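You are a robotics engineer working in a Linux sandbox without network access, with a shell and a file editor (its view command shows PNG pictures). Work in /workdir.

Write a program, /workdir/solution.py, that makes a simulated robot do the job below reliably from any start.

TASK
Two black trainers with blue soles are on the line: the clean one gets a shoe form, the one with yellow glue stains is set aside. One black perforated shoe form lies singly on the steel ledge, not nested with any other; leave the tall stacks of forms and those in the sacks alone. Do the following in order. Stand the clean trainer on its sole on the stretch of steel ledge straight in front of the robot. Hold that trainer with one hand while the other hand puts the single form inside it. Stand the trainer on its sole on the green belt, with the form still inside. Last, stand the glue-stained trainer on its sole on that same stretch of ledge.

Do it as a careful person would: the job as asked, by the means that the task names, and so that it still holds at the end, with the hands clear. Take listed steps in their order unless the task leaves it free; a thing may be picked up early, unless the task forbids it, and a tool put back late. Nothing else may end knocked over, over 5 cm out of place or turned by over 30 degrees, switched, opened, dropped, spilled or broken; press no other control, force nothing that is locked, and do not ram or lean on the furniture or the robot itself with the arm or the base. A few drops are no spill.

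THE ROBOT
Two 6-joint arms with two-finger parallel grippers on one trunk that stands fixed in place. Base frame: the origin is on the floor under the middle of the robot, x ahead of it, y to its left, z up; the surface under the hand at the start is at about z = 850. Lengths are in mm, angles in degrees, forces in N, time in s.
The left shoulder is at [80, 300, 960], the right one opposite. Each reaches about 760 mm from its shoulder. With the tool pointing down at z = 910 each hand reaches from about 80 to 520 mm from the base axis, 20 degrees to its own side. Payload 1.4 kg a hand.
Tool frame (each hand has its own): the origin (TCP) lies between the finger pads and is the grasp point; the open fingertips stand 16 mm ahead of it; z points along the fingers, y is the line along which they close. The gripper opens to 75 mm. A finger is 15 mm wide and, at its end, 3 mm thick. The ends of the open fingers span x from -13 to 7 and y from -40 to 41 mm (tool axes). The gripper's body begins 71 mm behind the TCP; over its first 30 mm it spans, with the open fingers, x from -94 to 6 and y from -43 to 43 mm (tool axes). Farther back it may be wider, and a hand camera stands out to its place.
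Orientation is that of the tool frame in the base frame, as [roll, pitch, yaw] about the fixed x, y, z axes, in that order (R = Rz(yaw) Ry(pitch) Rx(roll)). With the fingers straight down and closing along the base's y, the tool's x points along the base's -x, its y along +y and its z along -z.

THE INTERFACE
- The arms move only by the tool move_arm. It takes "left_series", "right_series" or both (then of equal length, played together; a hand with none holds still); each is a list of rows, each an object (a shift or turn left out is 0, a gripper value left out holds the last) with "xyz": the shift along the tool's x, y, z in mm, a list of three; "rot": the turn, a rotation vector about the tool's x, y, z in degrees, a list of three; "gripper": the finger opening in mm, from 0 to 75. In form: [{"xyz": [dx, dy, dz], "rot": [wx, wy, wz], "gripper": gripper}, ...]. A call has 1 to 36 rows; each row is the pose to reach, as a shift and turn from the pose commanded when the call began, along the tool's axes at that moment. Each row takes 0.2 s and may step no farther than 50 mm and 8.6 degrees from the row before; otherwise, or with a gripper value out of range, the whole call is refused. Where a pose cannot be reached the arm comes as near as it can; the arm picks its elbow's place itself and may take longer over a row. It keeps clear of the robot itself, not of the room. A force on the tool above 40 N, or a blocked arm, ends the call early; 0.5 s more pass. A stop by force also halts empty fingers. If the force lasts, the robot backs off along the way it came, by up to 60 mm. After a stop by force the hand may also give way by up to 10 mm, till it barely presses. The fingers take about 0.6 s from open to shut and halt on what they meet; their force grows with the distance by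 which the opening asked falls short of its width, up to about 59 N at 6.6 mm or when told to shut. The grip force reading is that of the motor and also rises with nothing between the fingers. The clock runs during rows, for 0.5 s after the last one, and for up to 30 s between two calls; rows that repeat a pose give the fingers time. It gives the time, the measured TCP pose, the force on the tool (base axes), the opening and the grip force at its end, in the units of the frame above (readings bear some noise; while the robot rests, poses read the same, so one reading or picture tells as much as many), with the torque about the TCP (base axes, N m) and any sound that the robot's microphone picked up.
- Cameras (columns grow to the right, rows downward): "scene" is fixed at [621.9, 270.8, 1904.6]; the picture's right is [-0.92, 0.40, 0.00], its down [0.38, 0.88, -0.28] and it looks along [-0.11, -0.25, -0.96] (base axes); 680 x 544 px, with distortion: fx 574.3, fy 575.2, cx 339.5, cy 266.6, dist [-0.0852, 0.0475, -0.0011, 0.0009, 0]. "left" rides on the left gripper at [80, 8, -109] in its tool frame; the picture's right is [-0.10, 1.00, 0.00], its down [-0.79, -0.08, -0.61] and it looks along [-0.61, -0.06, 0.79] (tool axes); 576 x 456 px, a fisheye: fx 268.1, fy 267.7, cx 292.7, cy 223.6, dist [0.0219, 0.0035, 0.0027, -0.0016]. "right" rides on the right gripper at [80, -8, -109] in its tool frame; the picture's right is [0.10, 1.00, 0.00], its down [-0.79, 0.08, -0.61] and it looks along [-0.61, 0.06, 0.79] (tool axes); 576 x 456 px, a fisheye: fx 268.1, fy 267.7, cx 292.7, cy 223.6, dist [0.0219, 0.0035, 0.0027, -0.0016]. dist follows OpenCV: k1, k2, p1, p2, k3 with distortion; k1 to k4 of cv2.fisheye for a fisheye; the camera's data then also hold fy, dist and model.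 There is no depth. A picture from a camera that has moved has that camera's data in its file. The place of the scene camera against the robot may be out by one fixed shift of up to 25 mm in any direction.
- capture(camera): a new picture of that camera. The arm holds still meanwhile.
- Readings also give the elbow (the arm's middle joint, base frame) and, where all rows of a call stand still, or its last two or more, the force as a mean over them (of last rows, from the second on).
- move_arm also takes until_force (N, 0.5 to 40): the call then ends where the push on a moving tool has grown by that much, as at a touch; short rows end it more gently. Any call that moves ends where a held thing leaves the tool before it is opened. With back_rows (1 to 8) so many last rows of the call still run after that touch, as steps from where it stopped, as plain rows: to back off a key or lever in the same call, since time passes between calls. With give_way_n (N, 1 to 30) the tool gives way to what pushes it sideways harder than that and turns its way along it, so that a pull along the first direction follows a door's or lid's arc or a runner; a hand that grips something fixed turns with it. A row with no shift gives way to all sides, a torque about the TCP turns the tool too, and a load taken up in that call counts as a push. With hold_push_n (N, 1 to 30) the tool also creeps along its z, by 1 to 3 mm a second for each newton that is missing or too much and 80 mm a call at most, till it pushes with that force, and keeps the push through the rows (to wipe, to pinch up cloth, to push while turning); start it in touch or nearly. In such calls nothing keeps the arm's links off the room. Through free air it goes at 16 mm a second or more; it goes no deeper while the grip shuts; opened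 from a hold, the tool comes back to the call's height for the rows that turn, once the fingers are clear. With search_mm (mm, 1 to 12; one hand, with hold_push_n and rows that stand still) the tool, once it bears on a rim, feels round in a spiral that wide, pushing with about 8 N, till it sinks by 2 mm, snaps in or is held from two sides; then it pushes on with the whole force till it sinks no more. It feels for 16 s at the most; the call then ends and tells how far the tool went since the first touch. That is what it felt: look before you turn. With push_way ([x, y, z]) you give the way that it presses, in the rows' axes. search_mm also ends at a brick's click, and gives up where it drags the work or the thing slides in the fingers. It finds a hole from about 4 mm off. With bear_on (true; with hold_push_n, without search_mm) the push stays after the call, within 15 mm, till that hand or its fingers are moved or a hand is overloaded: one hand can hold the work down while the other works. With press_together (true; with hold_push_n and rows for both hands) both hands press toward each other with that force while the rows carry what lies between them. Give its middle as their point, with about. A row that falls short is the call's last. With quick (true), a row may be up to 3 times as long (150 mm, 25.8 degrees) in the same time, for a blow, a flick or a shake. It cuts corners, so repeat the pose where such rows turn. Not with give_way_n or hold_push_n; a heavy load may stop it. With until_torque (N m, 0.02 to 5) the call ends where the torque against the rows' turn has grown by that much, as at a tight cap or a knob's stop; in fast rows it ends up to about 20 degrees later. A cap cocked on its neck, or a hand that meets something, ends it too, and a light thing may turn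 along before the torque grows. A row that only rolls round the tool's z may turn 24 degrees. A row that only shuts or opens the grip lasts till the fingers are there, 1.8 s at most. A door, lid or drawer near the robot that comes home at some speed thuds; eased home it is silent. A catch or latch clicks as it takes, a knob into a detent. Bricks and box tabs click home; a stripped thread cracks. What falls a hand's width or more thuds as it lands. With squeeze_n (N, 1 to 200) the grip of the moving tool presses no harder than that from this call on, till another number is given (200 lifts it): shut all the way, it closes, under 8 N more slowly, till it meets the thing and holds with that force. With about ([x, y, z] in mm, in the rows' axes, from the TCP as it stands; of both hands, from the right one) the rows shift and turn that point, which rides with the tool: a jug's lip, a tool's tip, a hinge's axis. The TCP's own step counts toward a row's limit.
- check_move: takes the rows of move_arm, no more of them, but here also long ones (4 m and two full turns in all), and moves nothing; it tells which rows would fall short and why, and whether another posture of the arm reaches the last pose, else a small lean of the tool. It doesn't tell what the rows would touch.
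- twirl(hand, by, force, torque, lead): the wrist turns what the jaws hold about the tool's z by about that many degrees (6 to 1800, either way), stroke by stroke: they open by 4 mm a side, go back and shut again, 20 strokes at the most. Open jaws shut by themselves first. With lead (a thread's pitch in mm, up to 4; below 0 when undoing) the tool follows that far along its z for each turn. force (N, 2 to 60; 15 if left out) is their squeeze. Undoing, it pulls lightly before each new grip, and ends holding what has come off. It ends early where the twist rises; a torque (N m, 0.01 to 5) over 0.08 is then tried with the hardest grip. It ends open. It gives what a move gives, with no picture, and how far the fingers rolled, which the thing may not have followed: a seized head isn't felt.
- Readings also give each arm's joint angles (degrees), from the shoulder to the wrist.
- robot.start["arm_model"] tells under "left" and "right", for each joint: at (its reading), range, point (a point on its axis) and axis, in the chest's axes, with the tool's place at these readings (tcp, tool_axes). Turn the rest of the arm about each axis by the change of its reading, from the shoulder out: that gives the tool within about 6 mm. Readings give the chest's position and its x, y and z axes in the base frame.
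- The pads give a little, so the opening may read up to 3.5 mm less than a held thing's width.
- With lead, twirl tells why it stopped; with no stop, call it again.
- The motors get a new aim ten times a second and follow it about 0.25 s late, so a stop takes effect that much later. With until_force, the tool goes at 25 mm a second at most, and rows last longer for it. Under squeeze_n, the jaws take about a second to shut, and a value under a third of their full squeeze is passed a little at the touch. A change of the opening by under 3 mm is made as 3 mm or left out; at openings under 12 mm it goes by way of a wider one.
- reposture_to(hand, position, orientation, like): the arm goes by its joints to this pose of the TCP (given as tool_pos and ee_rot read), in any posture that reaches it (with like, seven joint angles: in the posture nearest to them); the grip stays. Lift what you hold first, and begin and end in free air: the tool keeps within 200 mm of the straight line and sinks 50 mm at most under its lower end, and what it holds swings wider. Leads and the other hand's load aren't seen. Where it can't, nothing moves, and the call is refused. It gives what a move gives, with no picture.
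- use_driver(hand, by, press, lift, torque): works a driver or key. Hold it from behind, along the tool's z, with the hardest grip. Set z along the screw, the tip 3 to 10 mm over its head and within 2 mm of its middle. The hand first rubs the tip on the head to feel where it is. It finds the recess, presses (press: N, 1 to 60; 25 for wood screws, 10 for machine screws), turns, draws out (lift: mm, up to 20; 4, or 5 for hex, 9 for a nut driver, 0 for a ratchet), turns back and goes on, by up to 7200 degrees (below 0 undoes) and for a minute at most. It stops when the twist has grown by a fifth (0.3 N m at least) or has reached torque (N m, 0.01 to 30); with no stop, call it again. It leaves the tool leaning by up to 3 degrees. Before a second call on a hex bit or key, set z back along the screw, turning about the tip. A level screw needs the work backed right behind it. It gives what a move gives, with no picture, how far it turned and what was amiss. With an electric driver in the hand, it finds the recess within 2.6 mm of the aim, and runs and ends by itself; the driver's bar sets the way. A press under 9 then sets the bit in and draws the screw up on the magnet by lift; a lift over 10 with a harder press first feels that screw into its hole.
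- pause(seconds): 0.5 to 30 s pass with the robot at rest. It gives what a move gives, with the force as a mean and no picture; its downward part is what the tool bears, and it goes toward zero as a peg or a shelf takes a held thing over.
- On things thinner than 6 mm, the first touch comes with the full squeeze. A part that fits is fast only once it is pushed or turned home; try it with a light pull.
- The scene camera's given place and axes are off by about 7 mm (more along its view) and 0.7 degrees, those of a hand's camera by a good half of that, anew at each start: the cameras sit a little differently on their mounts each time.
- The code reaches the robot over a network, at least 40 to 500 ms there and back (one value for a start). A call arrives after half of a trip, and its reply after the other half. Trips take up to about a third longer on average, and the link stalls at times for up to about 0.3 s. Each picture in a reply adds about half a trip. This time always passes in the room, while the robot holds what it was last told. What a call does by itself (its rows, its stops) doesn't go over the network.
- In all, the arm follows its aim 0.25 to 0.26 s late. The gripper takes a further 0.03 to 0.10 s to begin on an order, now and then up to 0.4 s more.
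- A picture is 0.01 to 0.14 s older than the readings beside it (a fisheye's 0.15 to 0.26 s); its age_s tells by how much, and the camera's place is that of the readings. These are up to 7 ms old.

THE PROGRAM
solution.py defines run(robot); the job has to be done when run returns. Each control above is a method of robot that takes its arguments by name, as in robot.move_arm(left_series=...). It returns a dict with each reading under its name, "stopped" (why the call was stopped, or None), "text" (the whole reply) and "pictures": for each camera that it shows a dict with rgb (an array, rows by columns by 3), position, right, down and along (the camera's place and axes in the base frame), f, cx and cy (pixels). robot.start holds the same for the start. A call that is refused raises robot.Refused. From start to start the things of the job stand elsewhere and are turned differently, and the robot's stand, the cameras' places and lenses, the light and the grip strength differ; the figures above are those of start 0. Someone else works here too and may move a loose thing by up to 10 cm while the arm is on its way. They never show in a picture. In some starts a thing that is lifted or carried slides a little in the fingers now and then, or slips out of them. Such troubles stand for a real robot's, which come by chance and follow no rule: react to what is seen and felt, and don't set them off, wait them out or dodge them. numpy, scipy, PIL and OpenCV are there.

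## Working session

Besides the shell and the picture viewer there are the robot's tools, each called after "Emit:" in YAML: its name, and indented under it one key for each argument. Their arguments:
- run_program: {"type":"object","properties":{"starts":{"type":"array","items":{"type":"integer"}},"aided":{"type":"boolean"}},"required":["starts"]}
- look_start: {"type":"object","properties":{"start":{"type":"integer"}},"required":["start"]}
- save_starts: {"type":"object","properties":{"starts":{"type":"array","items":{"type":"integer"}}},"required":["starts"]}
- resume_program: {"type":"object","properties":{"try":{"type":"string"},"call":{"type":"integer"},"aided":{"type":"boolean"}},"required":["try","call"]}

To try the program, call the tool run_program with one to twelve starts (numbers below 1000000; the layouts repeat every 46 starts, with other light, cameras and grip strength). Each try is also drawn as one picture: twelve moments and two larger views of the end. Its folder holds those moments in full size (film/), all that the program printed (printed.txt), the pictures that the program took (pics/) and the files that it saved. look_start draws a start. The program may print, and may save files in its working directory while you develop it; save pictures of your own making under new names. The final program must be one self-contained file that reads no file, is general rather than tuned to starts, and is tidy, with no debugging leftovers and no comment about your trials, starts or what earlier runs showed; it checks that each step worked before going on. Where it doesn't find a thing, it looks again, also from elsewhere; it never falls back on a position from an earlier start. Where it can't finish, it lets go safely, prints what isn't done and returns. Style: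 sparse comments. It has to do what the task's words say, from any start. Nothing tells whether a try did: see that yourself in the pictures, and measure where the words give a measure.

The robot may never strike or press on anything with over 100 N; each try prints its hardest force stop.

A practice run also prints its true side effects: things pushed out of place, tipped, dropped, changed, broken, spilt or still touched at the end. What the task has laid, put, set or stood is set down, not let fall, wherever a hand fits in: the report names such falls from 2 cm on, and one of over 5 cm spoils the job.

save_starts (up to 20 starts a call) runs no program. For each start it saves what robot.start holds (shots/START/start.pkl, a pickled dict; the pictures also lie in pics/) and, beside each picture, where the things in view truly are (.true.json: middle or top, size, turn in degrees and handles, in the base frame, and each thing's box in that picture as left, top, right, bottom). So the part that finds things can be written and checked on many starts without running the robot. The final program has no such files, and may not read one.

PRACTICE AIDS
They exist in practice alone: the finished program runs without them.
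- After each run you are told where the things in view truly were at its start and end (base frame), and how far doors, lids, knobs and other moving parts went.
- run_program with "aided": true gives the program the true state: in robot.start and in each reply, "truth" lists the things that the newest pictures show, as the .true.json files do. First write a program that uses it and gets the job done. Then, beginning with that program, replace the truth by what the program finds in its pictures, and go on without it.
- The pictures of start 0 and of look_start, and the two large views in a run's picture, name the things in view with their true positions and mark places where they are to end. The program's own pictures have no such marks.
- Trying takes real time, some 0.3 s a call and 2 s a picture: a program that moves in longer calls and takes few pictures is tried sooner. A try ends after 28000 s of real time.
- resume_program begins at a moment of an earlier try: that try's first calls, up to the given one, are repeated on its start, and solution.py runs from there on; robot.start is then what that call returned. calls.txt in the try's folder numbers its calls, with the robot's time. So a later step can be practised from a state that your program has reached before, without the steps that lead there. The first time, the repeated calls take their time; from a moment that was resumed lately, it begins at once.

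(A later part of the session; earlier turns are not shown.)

```bash
cd /workdir; ls src; wc -l src/*
```

```text
a_kin.py
b_vis.py
bb_find.py
bc_plan.py
c_arm.py
d_job.py
  246 src/a_kin.py
  314 src/b_vis.py
  140 src/bb_find.py
  305 src/bc_plan.py
  162 src/c_arm.py
  332 src/d_job.py
 1499 total
```

```bash
cd /workdir; cat src/*.py | cmp - solution.py && echo same; sed -n 1,30p solution.py; cat src/c_arm.py
```

```text
same
"""Puts the single shoe form into the clean trainer and sets the glue-stained trainer aside.

Lengths are in mm, angles in degrees, poses are 4 x 4 matrices. A trainer's or form's own frame
lies in the middle of its underside, with x toward the toe.
"""
from contextlib import suppress
from copy import copy
from itertools import cycle, product

import cv2
import numpy as np
from scipy.interpolate import CubicSpline
from scipy.spatial.transform import Rotation as Rot

SIDE = {"left": 1, "right": -1}
TABLE = 850.0
X, Y, Z = range(3)


class Setback(Exception):
    """A step did not work out."""


class Blocked(Setback):
    """No move was found for a step."""


# ---------------------------------------------------------------- poses and kinematics

def shift(x=0.0, y=0.0, z=0.0):


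# ---------------------------------------------------------------- arms

HOME = np.array([0, -45, 125, 60, 0, 0.0])
NARROW = 20.0
SAG_BACK = 9.0  # an arm that leans back for an overview hangs this far behind its readings
NO_LOAD = np.zeros((0, 4))


class Arm:
    def __init__(self, cell, hand):
        self.cell, self.hand = cell, hand
        self.aim = self.at()
        side = SIDE[hand]
        right, along = np.array([-0.097 * side, 0.995, -0.001]), np.array([-0.609, -0.060 * side, 0.791])
        axes = Rot.from_matrix(np.c_[right, np.cross(along, right), along]).as_matrix()
        self.mount = self.given_mount = pose(axes, [80, 7.9 * side, -109.4])
        self.mount_share = 0.0
        self.error = np.zeros(4)  # how the tool is really turned and raised against its readings
        self.working = None  # the name of the thing that the fingers are at, and the grasp
        self.held = None  # the tool's pose in the frame of a form that it has lifted

    def calibrate(self, picture):
        """Finds where the hand's camera really sits from how it sees the open fingers."""
        sigma = [0.4, 0.4, 0.4, 3, 3, 4]
        view = Camera(picture), OPEN_FINGERS, lambda x: inv(self.given_mount @ nudge(x))
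        x, (share,) = refine([view], slide(view, np.zeros(6), sigma, 18)[0], sigma, centre=np.zeros(6))
        if share > max(self.mount_share, 0.6):
            self.mount, self.mount_share = self.given_mount @ nudge(x), share

    def camera(self, calibrate=False):
        """A new picture with the tool's pose, and with the hand itself masked."""
        self.cell.reading = self.cell.robot.pause(seconds=0.5)
        picture = self.cell.robot.capture(camera=self.hand)["pictures"][self.hand]
        if calibrate:
            self.calibrate(picture)
        cam = Camera(picture)
        cam.tool = cam.T @ inv(self.given_mount)
        cam.T, cam.pivot = cam.tool @ self.mount, cam.tool[:3, 3]
        for points in finger_points(self.gap()):
            hide(cam, place(inv(self.mount), points), 4)
        cam.blind[305:, 150:440] = 1
        return cam

    def at(self):
        read = self.cell.reading
        R = Rot.from_euler("xyz", read[self.hand + "_ee_rot"], degrees=True).as_matrix()
        return pose(R, read[self.hand + "_tool_pos"])

    def here(self):
        """The commanded orientation at the measured place."""
        return pose(self.aim[:3, :3], self.at()[:3, 3])

    def gap(self):
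        return self.cell.reading[self.hand + "_finger_gap"]

    def other(self):
        return next(arm for arm in self.cell.arms.values() if arm is not self)

    def holds(self):
        return self.working[1].gaps[0] < self.gap() < self.working[1].gaps[1]

    def balls(self, q):
        return balls(self.hand, q, self.gap(), NO_LOAD if self.held is None else load("form", self.held))

    def joints(self):
        return inverse(self.hand, self.aim)[0]

    def corrected(self, T):
        """What the readings have to show for the tool to be at T."""
        return shift(z=-self.error[3]) @ about(T[:3, 3], nudge([*-self.error[:3], 0, 0, 0])) @ T

    def eased(self, name, grasp):
        """The poses of a grasp, turned about the upright where the arm would otherwise fall short."""
        turns = np.arange(-14, 15, 2) * (not grasp.carries)
        options, world = about(grasp.T[:3, 3], spin(Z, turns)), self.cell.world
        q, slack = inverse(self.hand, np.array([self.corrected(T) for T in world.things[name] @ options @ grasp.T]))
        room = world.room(balls(self.hand, q, grasp.opening), [name])
        turn = options[np.argmax(np.minimum(slack, 7) + 2 * np.minimum(room, 12) - 0.2 * np.abs(turns))]
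        return turn @ grasp.poses[1], turn @ grasp.T

    def play(self, path, opening=None, strict=True, **options):
        """Moves through the poses, or as near to them as the joints go."""
        grip = {} if opening is None else {"gripper": float(opening)}
        path = attainable(self.hand, np.array(path))
        for part in np.array_split(path, (len(path) - 1) // 36 + 1):
            rows = [{"xyz": D[:3, 3].tolist(), "rot": turned(np.eye(4), D).tolist(), **grip}
                    for D in inv(self.aim) @ part]
            reply = self.cell.reading = self.cell.robot.move_arm(**{self.hand + "_series": rows}, **options)
            if reply["stopped"] or "out of reach" in reply["text"]:
                self.jump(attainable(self.hand, self.at()))
                if strict or reply["stopped"]:
                    raise Setback(f"the {self.hand} arm stopped: {reply['stopped'] or 'out of reach'}")
                return
            self.aim = part[-1]

    def line(self, T, step=20.0):
        self.play(straight(self.aim, T, step), strict=False)

    def grip(self, opening, squeeze=200):
        self.play([self.aim], opening, strict=False, squeeze_n=squeeze)

    def jump(self, T):
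        """A short move by the joints, after which the commanded pose is exactly known."""
        turn = Rot.from_matrix(T[:3, :3]).as_euler("xyz", degrees=True)
        self.aim = self.at()
        self.cell.reading = self.cell.robot.reposture_to(
            hand=self.hand, position=T[:3, 3].tolist(), orientation=turn.tolist())
        self.aim = self.at() if self.cell.reading["stopped"] else T

    def sweep(self, corners, opening=None, step=30):
        self.play(rows_along(np.array([self.joints(), *corners]), lambda q: forward(self.hand, q)[0], step), opening)

    def room(self, q, skip):
        own = centres, radii = self.balls(q)
        above = (centres[..., 2] - TABLE - radii).min(-1)
        beside = between(own, self.other().balls(self.other().joints()))
        foot = (distance_to([(0, 0, 45, 40)], shift(*arm_base(self.hand)), centres) - radii)[..., :-LINKS].min(-1)
        return np.minimum.reduce([self.cell.world.room(own, skip), beside, above + 10, foot])

    def goto(self, T, opening=None, skip=()):
        """Moves through free air to T with the fingers near together, and opens them there."""
        if self.held is None and self.gap() > 45:
            self.grip(NARROW)
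        low, scale = np.maximum(LOW + 4, [-100, -60, 30, -90, -90, -120]), np.array([7, 6, 5, 3.5, 2.5, 1.5])
        goal, room = inverse(self.hand, T)[0], lambda q: self.room(q, skip)
        for margin in 32, 18, 8:
            corners = route(self.joints(), goal, room, low, HIGH - 4, scale, margin)
            if corners:
                break
        else:
            raise Setback(f"no free way for the {self.hand} arm")
        self.sweep(corners[1:], step=32 if self.held is None else 24)
        if opening:
            self.grip(opening)

    def short_of(self, T):
        """The way that is left to T, for the fingers or for the tip of the form in them."""
        point = [0, 0, 0, 1] if self.held is None else inv(self.held) @ [62.5, 0, 0, 1]
        return ((T - self.at()) @ point)[:3]

    def lead(self, most):
        return np.clip(self.short_of(self.aim), [-12, -12, -most], [12, 12, 40])

    def reach(self, T, step=12.0, tolerance=2.0, tries=3, axes=(1, 1, 1), most=12):
        """Leads the soft joints on until the readings show the tool at T. Returns what is left of the way."""
        for _ in range(tries):
            lead = self.lead(most)
            self.line(shift(*lead) @ T, step)
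            miss = self.short_of(T)
            if np.linalg.norm(miss * axes) < tolerance:
                break
            T = shift(*np.where(axes, 0, -miss)) @ T
        return miss

    def follow(self, path):
        """Moves through the poses, making up for the arm's sag on the way."""
        for part in np.array_split(np.array(path), (len(path) - 1) // 9 + 1):
            lead = self.lead(5) * [0, 0, 1]
            way = [self.aim, *(shift(*lead) @ part)]
            self.play(np.concatenate([straight(a, b, 45) for a, b in zip(way, way[1:])]))
```

```bash
cd /workdir; cat src/d_job.py
```

```text
# ---------------------------------------------------------------- the job

class Cell:
    def __init__(self, robot):
        self.robot, self.reading = robot, robot.start
        self.arms = {hand: Arm(self, hand) for hand in SIDE}
        self.world, self.scene_error, self.swings = None, np.zeros(6), cycle([20, 32, 10])
        self.seated, self.set_aside, self.moves = False, False, 0

    def scene(self):
        cam = Camera(self.robot.capture(camera="scene")["pictures"]["scene"])
        cam.T = cam.moved(self.scene_error)
        return cam

    def find(self, cams):
        """Looks for the things with one camera after the other. A form inside the clean trainer is left out."""
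        known = self.world.things if self.world else {}
        found, trainers = {}, []
        for cam in cams:
            for score, T in find_trainers(cam, [known[k] for k in known if k != "form"]):
                if score > 0.75 and len(trainers) < 2 and all(apart(T, other)[0] > 85 for other, _ in trainers):
                    trainers.append((T, yellow_share(cam, T)))
            if len(trainers) == 2:
                def fit(order):
                    moved = sum(apart(known[k], T)[0] for k, (T, _) in zip(MESH, order) if k in known)
                    return 100 * (order[1][1] - order[0][1]) - moved / 200
                found.update((k, T) for k, (T, _) in zip(MESH, max(trainers, trainers[::-1], key=fit)))
                if known and is_filled(cams[0], found["clean"]):
                    return {k: found[k] for k in ("clean", "stained")}
            for score, T in find_forms(cam, [T for T, _ in trainers], [known[k] for k in known if k == "form"]):
                if score > (1.15 if known and self.world.berth("form", T, MESH) > 5 else 1.32):
                    found.setdefault("form", T)
            if len(found) == len(MESH):
                return found
        raise Setback("did not find: " + ", ".join(k for k in MESH if k not in found))

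    def overview(self):
        """Pictures of the workplace from the scene camera and from both raised hands, each time a little aside."""
        swing = next(self.swings)
        for arm in self.arms.values():
            arm.sweep([[-swing * SIDE[arm.hand], -30, 88, 82, 0, 0]])
            arm.grip(75)
        hands = [arm.camera(calibrate=True) for arm in self.arms.values()]
        for cam in hands:
            cam.T = shift(-SAG_BACK) @ cam.T
        for arm in self.arms.values():
            arm.sweep([HOME], NARROW)
        return [self.scene(), *hands]

    def survey(self):
        for arm in self.arms.values():
            if arm.hand in self.robot.start["pictures"]:
                arm.calibrate(self.robot.start["pictures"][arm.hand])
            arm.grip(NARROW)
            q = arm.joints()
            arm.jump(forward(arm.hand, q + [0, -12, 8, 0, 0, 0])[0])
            arm.sweep([[q[0], -35, 110, 62, 0, 0]])
        for _ in range(3):
            scene, *hands = cams = self.overview()
            if all(arm.mount_share for arm in self.arms.values()):
                break
        things, self.scene_error, hands = align(scene, hands, self.find(cams))
        ledge = find_ledge(scene)
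        self.world = World(things, ledge, find_stacks([scene, *hands], ledge))

    def home(self):
        for arm in self.arms.values():
            if np.abs(arm.joints() - HOME).max() > 2:
                arm.goto(forward(arm.hand, HOME)[0])

    def review(self):
        """Takes the arms out of the way and sees where everything is now."""
        self.home()
        try:
            things = self.find([self.scene()])
        except Setback:
            things = self.find(self.overview())
        self.world.update(things)

    def look(self, arm, name, first=False):
        """Finds the thing anew with the hand's camera, and with it the error of the arm's readings."""
        cam, S = arm.camera(calibrate=first and arm.gap() > 74), self.world.things[name]
        if arm.held is not None:
            self.in_hand(arm, cam)
            hide(cam, place(inv(arm.held @ arm.mount), FORM.points[::5]), 5)
        model = lambda x: inv(cam.moved([*x[:3], 0, 0, x[3]])) @ shift(x[4], x[5]) @ S @ spin(Z, x[6])
        view, x = (cam, MESH[name], model), np.r_[np.zeros(4) if first else arm.error, 0, 0, 0]
        sigma, radius = np.array([3, 3, 3, 6, 12, 12, 2.5]) * (1 if first else 0.5), 48 if first else 24
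        loose = arm.held is None
        x, share = locate(view, x, sigma, radius, 10 if loose or first else 0)
        if first and (share < 0.4 or np.hypot(x[4], x[5]) > (28 if loose else 45)) or loose and share < 0.25:
            raise Setback(f"the {name} is not where it was")
        if first or share > (0.65 if name == "form" else 0.4):
            arm.error = x[:4]
            self.world.things[name] = shift(x[4], x[5]) @ S @ spin(Z, x[6])

    def in_hand(self, arm, cam):
        """Sees how the form sits in the fingers."""
        sigma = [2, 6, 4, 6, 1.5, 5]
        view = cam, FORM, lambda x: inv(arm.held @ arm.mount) @ nudge(x)
        starts = np.zeros(6), slide(view, np.zeros(6), sigma, 30)[0]
        x, (share,) = max((refine([view], x, sigma, centre=np.zeros(6)) for x in starts), key=lambda fit: fit[1][0])
        if share > 0.85 or share > 0.7 and (np.abs(x) > 9).any():
            arm.held = inv(nudge(x)) @ arm.held
        distance, angle = apart(arm.held, arm.working[1].T)
        if distance > 22 or angle > 18:
            raise Setback("the form has slid in the fingers")

    def take(self, arm, name, grasp):
        things = self.world.things
        self.world.tried[name].append((arm.hand, grasp))
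        arm.goto(things[name] @ grasp.poses[0], grasp.opening)
        self.look(arm, name, first=True)
        arm.working = name, grasp
        ready, there = arm.eased(name, grasp)
        target = lambda G: arm.corrected(things[name] @ G)
        miss = lambda G: (inv(target(G)) @ arm.at())[:3, 3]
        snug = grasp.kind == "form"
        for _ in range(2 + snug):
            if snug:
                arm.reach(target(ready), tolerance=1.7, tries=4, axes=(1, 1, 0.3))
            else:
                arm.reach(target(ready), tolerance=3)
            self.look(arm, name)
            if np.linalg.norm(miss(ready) * ([0.7, 2.5, 0.5] if snug else 1)) < 6:
                break
        for _ in range(2):
            if snug:
                arm.reach(shift(z=-2) @ target(there), 8, axes=(1, 1, 0), tries=2, most=7)
            else:
                arm.reach(target(there), 8)
            self.look(arm, name)
            if np.linalg.norm(miss(there)) < 4.5 + snug:
                break
        arm.grip(0, grasp.squeeze)
        arm.grip(0, grasp.squeeze)
        self.check_hold(arm)

    def check_hold(self, arm):
        if not arm.holds():
            raise Setback(f"the {arm.hand} hand has no hold on the {arm.working[0]}")

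    def let_go(self, arm):
        _, grasp = arm.working
        arm.held = None
        arm.grip(grasp.opening)
        S = arm.here() @ inv(grasp.T)
        arm.reach(S @ grasp.poses[1], 10, 6, 2)
        arm.reach(S @ grasp.poses[0], 16, tries=1)
        arm.working = None

    def move(self, name, hand, grasp, goal):
        """Carries or drags a thing to the goal, lets go of it and looks where it stands."""
        arm, world = self.arms[hand], self.world
        seen = world.things[name]
        self.take(arm, name, grasp)
        start, taken = world.things[name], arm.here()
        G = inv(start) @ taken
        # Near by, the arm's readings differ from the scene camera by as much as they do here.
        offset = (start - seen)[:2, 3] * np.exp(-apart(seen, goal)[0] / 250)
        path = (world.way(hand, name, G, start, shift(*offset) @ goal, grasp)
                or world.way(hand, name, G, start, goal, grasp))
        if not path:
            raise Setback(f"no free way for the {name}")
        self.set_aside = self.set_aside and name != "clean"
        try:
            if grasp.carries:
                arm.reach(shift(z=grasp.lift) @ taken, 12, 7, axes=(0, 0, 1))
                self.check_hold(arm)
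            arm.follow(path)
            self.check_hold(arm)
            arm.reach(path[-1], tolerance=5, tries=2)
        finally:
            P = arm.here() @ inv(G)
            world.things[name] = stand(*P[:2, 3], heading(P))
            if arm.holds():
                arm.reach(shift(z=-2) @ world.things[name] @ G, 8, 3, axes=(0, 0, 1), most=6)
        self.moves += 1
        self.let_go(arm)
        self.review()

    def put_in(self, hand, fill, hold):
        arm, things = self.arms[hand], self.world.things
        seen = things["clean"]
        self.take(arm.other(), "clean", hold)
        things["clean"] = seen
        self.take(arm, "form", fill)
        taken = arm.here()
        arm.held = inv(things["form"]) @ taken
        try:
            arm.reach(shift(z=40) @ arm.at(), 12, tries=1)
            self.check_hold(arm)
            self.in_hand(arm, arm.camera())
            arm.grip(0)
            q, slack = inverse(hand, seen @ BESIDE @ arm.held)
            best = np.argmin(toll(slack, arm.room(q, ["form"])) - np.abs(BESIDE[:, 1, 3]) / 30)
            arm.goto(seen @ BESIDE[best] @ arm.held, skip=["form"])
            self.insert(arm)
        except Setback:
            if arm.holds():
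                self.put_back(arm, taken)
            raise
        self.release_form(arm)

    def insert(self, arm):
        self.look(arm, "clean", first=True)
        if not any(self.slip_under(arm, lower) for lower in (0, 4, -3)):
            raise Setback("could not lift the tongue")
        self.check_hold(arm.other())

    def put_back(self, arm, taken):
        arm.line(shift(z=max(TABLE + 190 - arm.at()[2, 3], 10)) @ arm.aim)
        arm.goto(shift(z=45) @ taken, skip=["form"])
        arm.grip(0, 15)
        arm.held = None
        arm.reach(taken, 8, 3, most=6)

    def form_to(self, arm, step, tries=1, most=5):
        arm.reach(arm.corrected(self.world.things["clean"] @ step @ arm.held), 8, 2.5, tries, most=most)

    def tongue(self, arm):
        """The tongue's angle, -90 if it is out of sight. While it is low, it also shows where the trainer is."""
        cam, things = arm.camera(), self.world.things
        if arm.held is not None:
            self.check_hold(arm)
            self.in_hand(arm, cam)
        cam.T = cam.moved([*arm.error[:3], 0, 0, arm.error[3]])
        angle, x, y = find_tongue(cam, things["clean"]) or (-90, 0, 0)
        if -35 < angle < 25:
            things["clean"] = things["clean"] @ shift(x, y)
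        return angle

    def slip_under(self, arm, lower):
        """One try to lead the form under the tongue. Backs out and returns False if the tongue goes down."""
        self.form_to(arm, DOWN[0], 2)
        self.look(arm, "clean")
        self.form_to(arm, DOWN[1], 3)
        self.look(arm, "clean")
        self.tongue(arm)
        self.form_to(arm, shift(z=-lower) @ DOWN[2], 3)
        way_out = [nose(-30, 90, 45)]
        try:
            if self.tongue(arm) > -38:
                for step in LIFT:
                    self.form_to(arm, shift(z=-lower) @ step, most=2)
                angle = self.tongue(arm)
                if 5 < angle < 37:
                    self.form_to(arm, shift(4, 0, min(42 - angle, 14)) @ LIFT[-1], most=2)
                    angle = self.tongue(arm)
                for step in UNDER if angle > 28 else ():
                    way_out.append(step)
                    self.form_to(arm, step, 1 + (len(way_out) > len(UNDER)))
                    if self.tongue(arm) < 20:
                        break
                    if len(way_out) > len(UNDER):
                        way_out = []
        finally:
            for step in way_out[::-1] if arm.holds() else ():
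                self.form_to(arm, step, most=0)
        return not way_out

    def release_form(self, arm):
        things = self.world.things
        arm.grip(75)
        arm.held = None
        del things["form"]
        arm.line(attainable(arm.hand, things["clean"] @ shift(-22, 0, 40) @ inv(things["clean"]) @ arm.aim))
        arm.working = None
        self.seated = -38 < self.tongue(arm) < 12
        arm.grip(NARROW)
        self.let_go(arm.other())
        self.review()

    def recover(self):
        for arm in sorted(self.arms.values(), key=lambda arm: not arm.working or arm.working[0] != "form"):
            if arm.working:
                self.let_go(arm)
        if self.world:
            self.review()

    def to_do(self):
        """What is left of the job, in its order."""
        world = self.world
        left = ["stand the clean trainer on the ledge and put the form in", "stand the clean trainer on the belt",
                "stand the stained trainer on the ledge"]
        if not world or "form" in world.things:
            return left
        if world.on_belt("clean", world.things["clean"]) < 3:
            return left[1:]
        return left[2:] if not self.set_aside or world.on_ledge("stained", world.things["stained"]) < 0 else []

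    def step(self):
        left = len(self.to_do())
        if not self.world:
            self.survey()
        elif left == 3:
            name, plan = self.world.staging(1.5 + 0.7 * max(self.moves - 2, 0))
            self.move(name, *plan) if name else self.put_in(*plan)
        elif left == 2:
            self.move("clean", *self.world.to_belt())
        else:
            self.move("stained", *self.world.to_ledge())
            self.set_aside = True

    def work(self):
        shaken, in_a_row = False, 0
        for round_ in range(34):
            try:
                if shaken:
                    self.recover()
                shaken = False
                if not self.to_do() or in_a_row > 4 or round_ > 30:
                    break
                self.step()
                in_a_row = self.world.nearer = 0
            except (Setback, ValueError, self.robot.Refused) as trouble:
                print("Setback:", trouble)
                shaken, in_a_row = True, in_a_row + 1
                if isinstance(trouble, Blocked):
                    self.world.nearer = min(self.world.nearer + 10, 30)
                if in_a_row > 4 and not any(arm.working for arm in self.arms.values()):
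                    break
        for words in self.to_do():
            print("Not done:", words)
        if len(self.to_do()) < 3 and not self.seated:
            print("Not sure: the form may not lie flat in the trainer")


def run(robot):
    Cell(robot).work()
```

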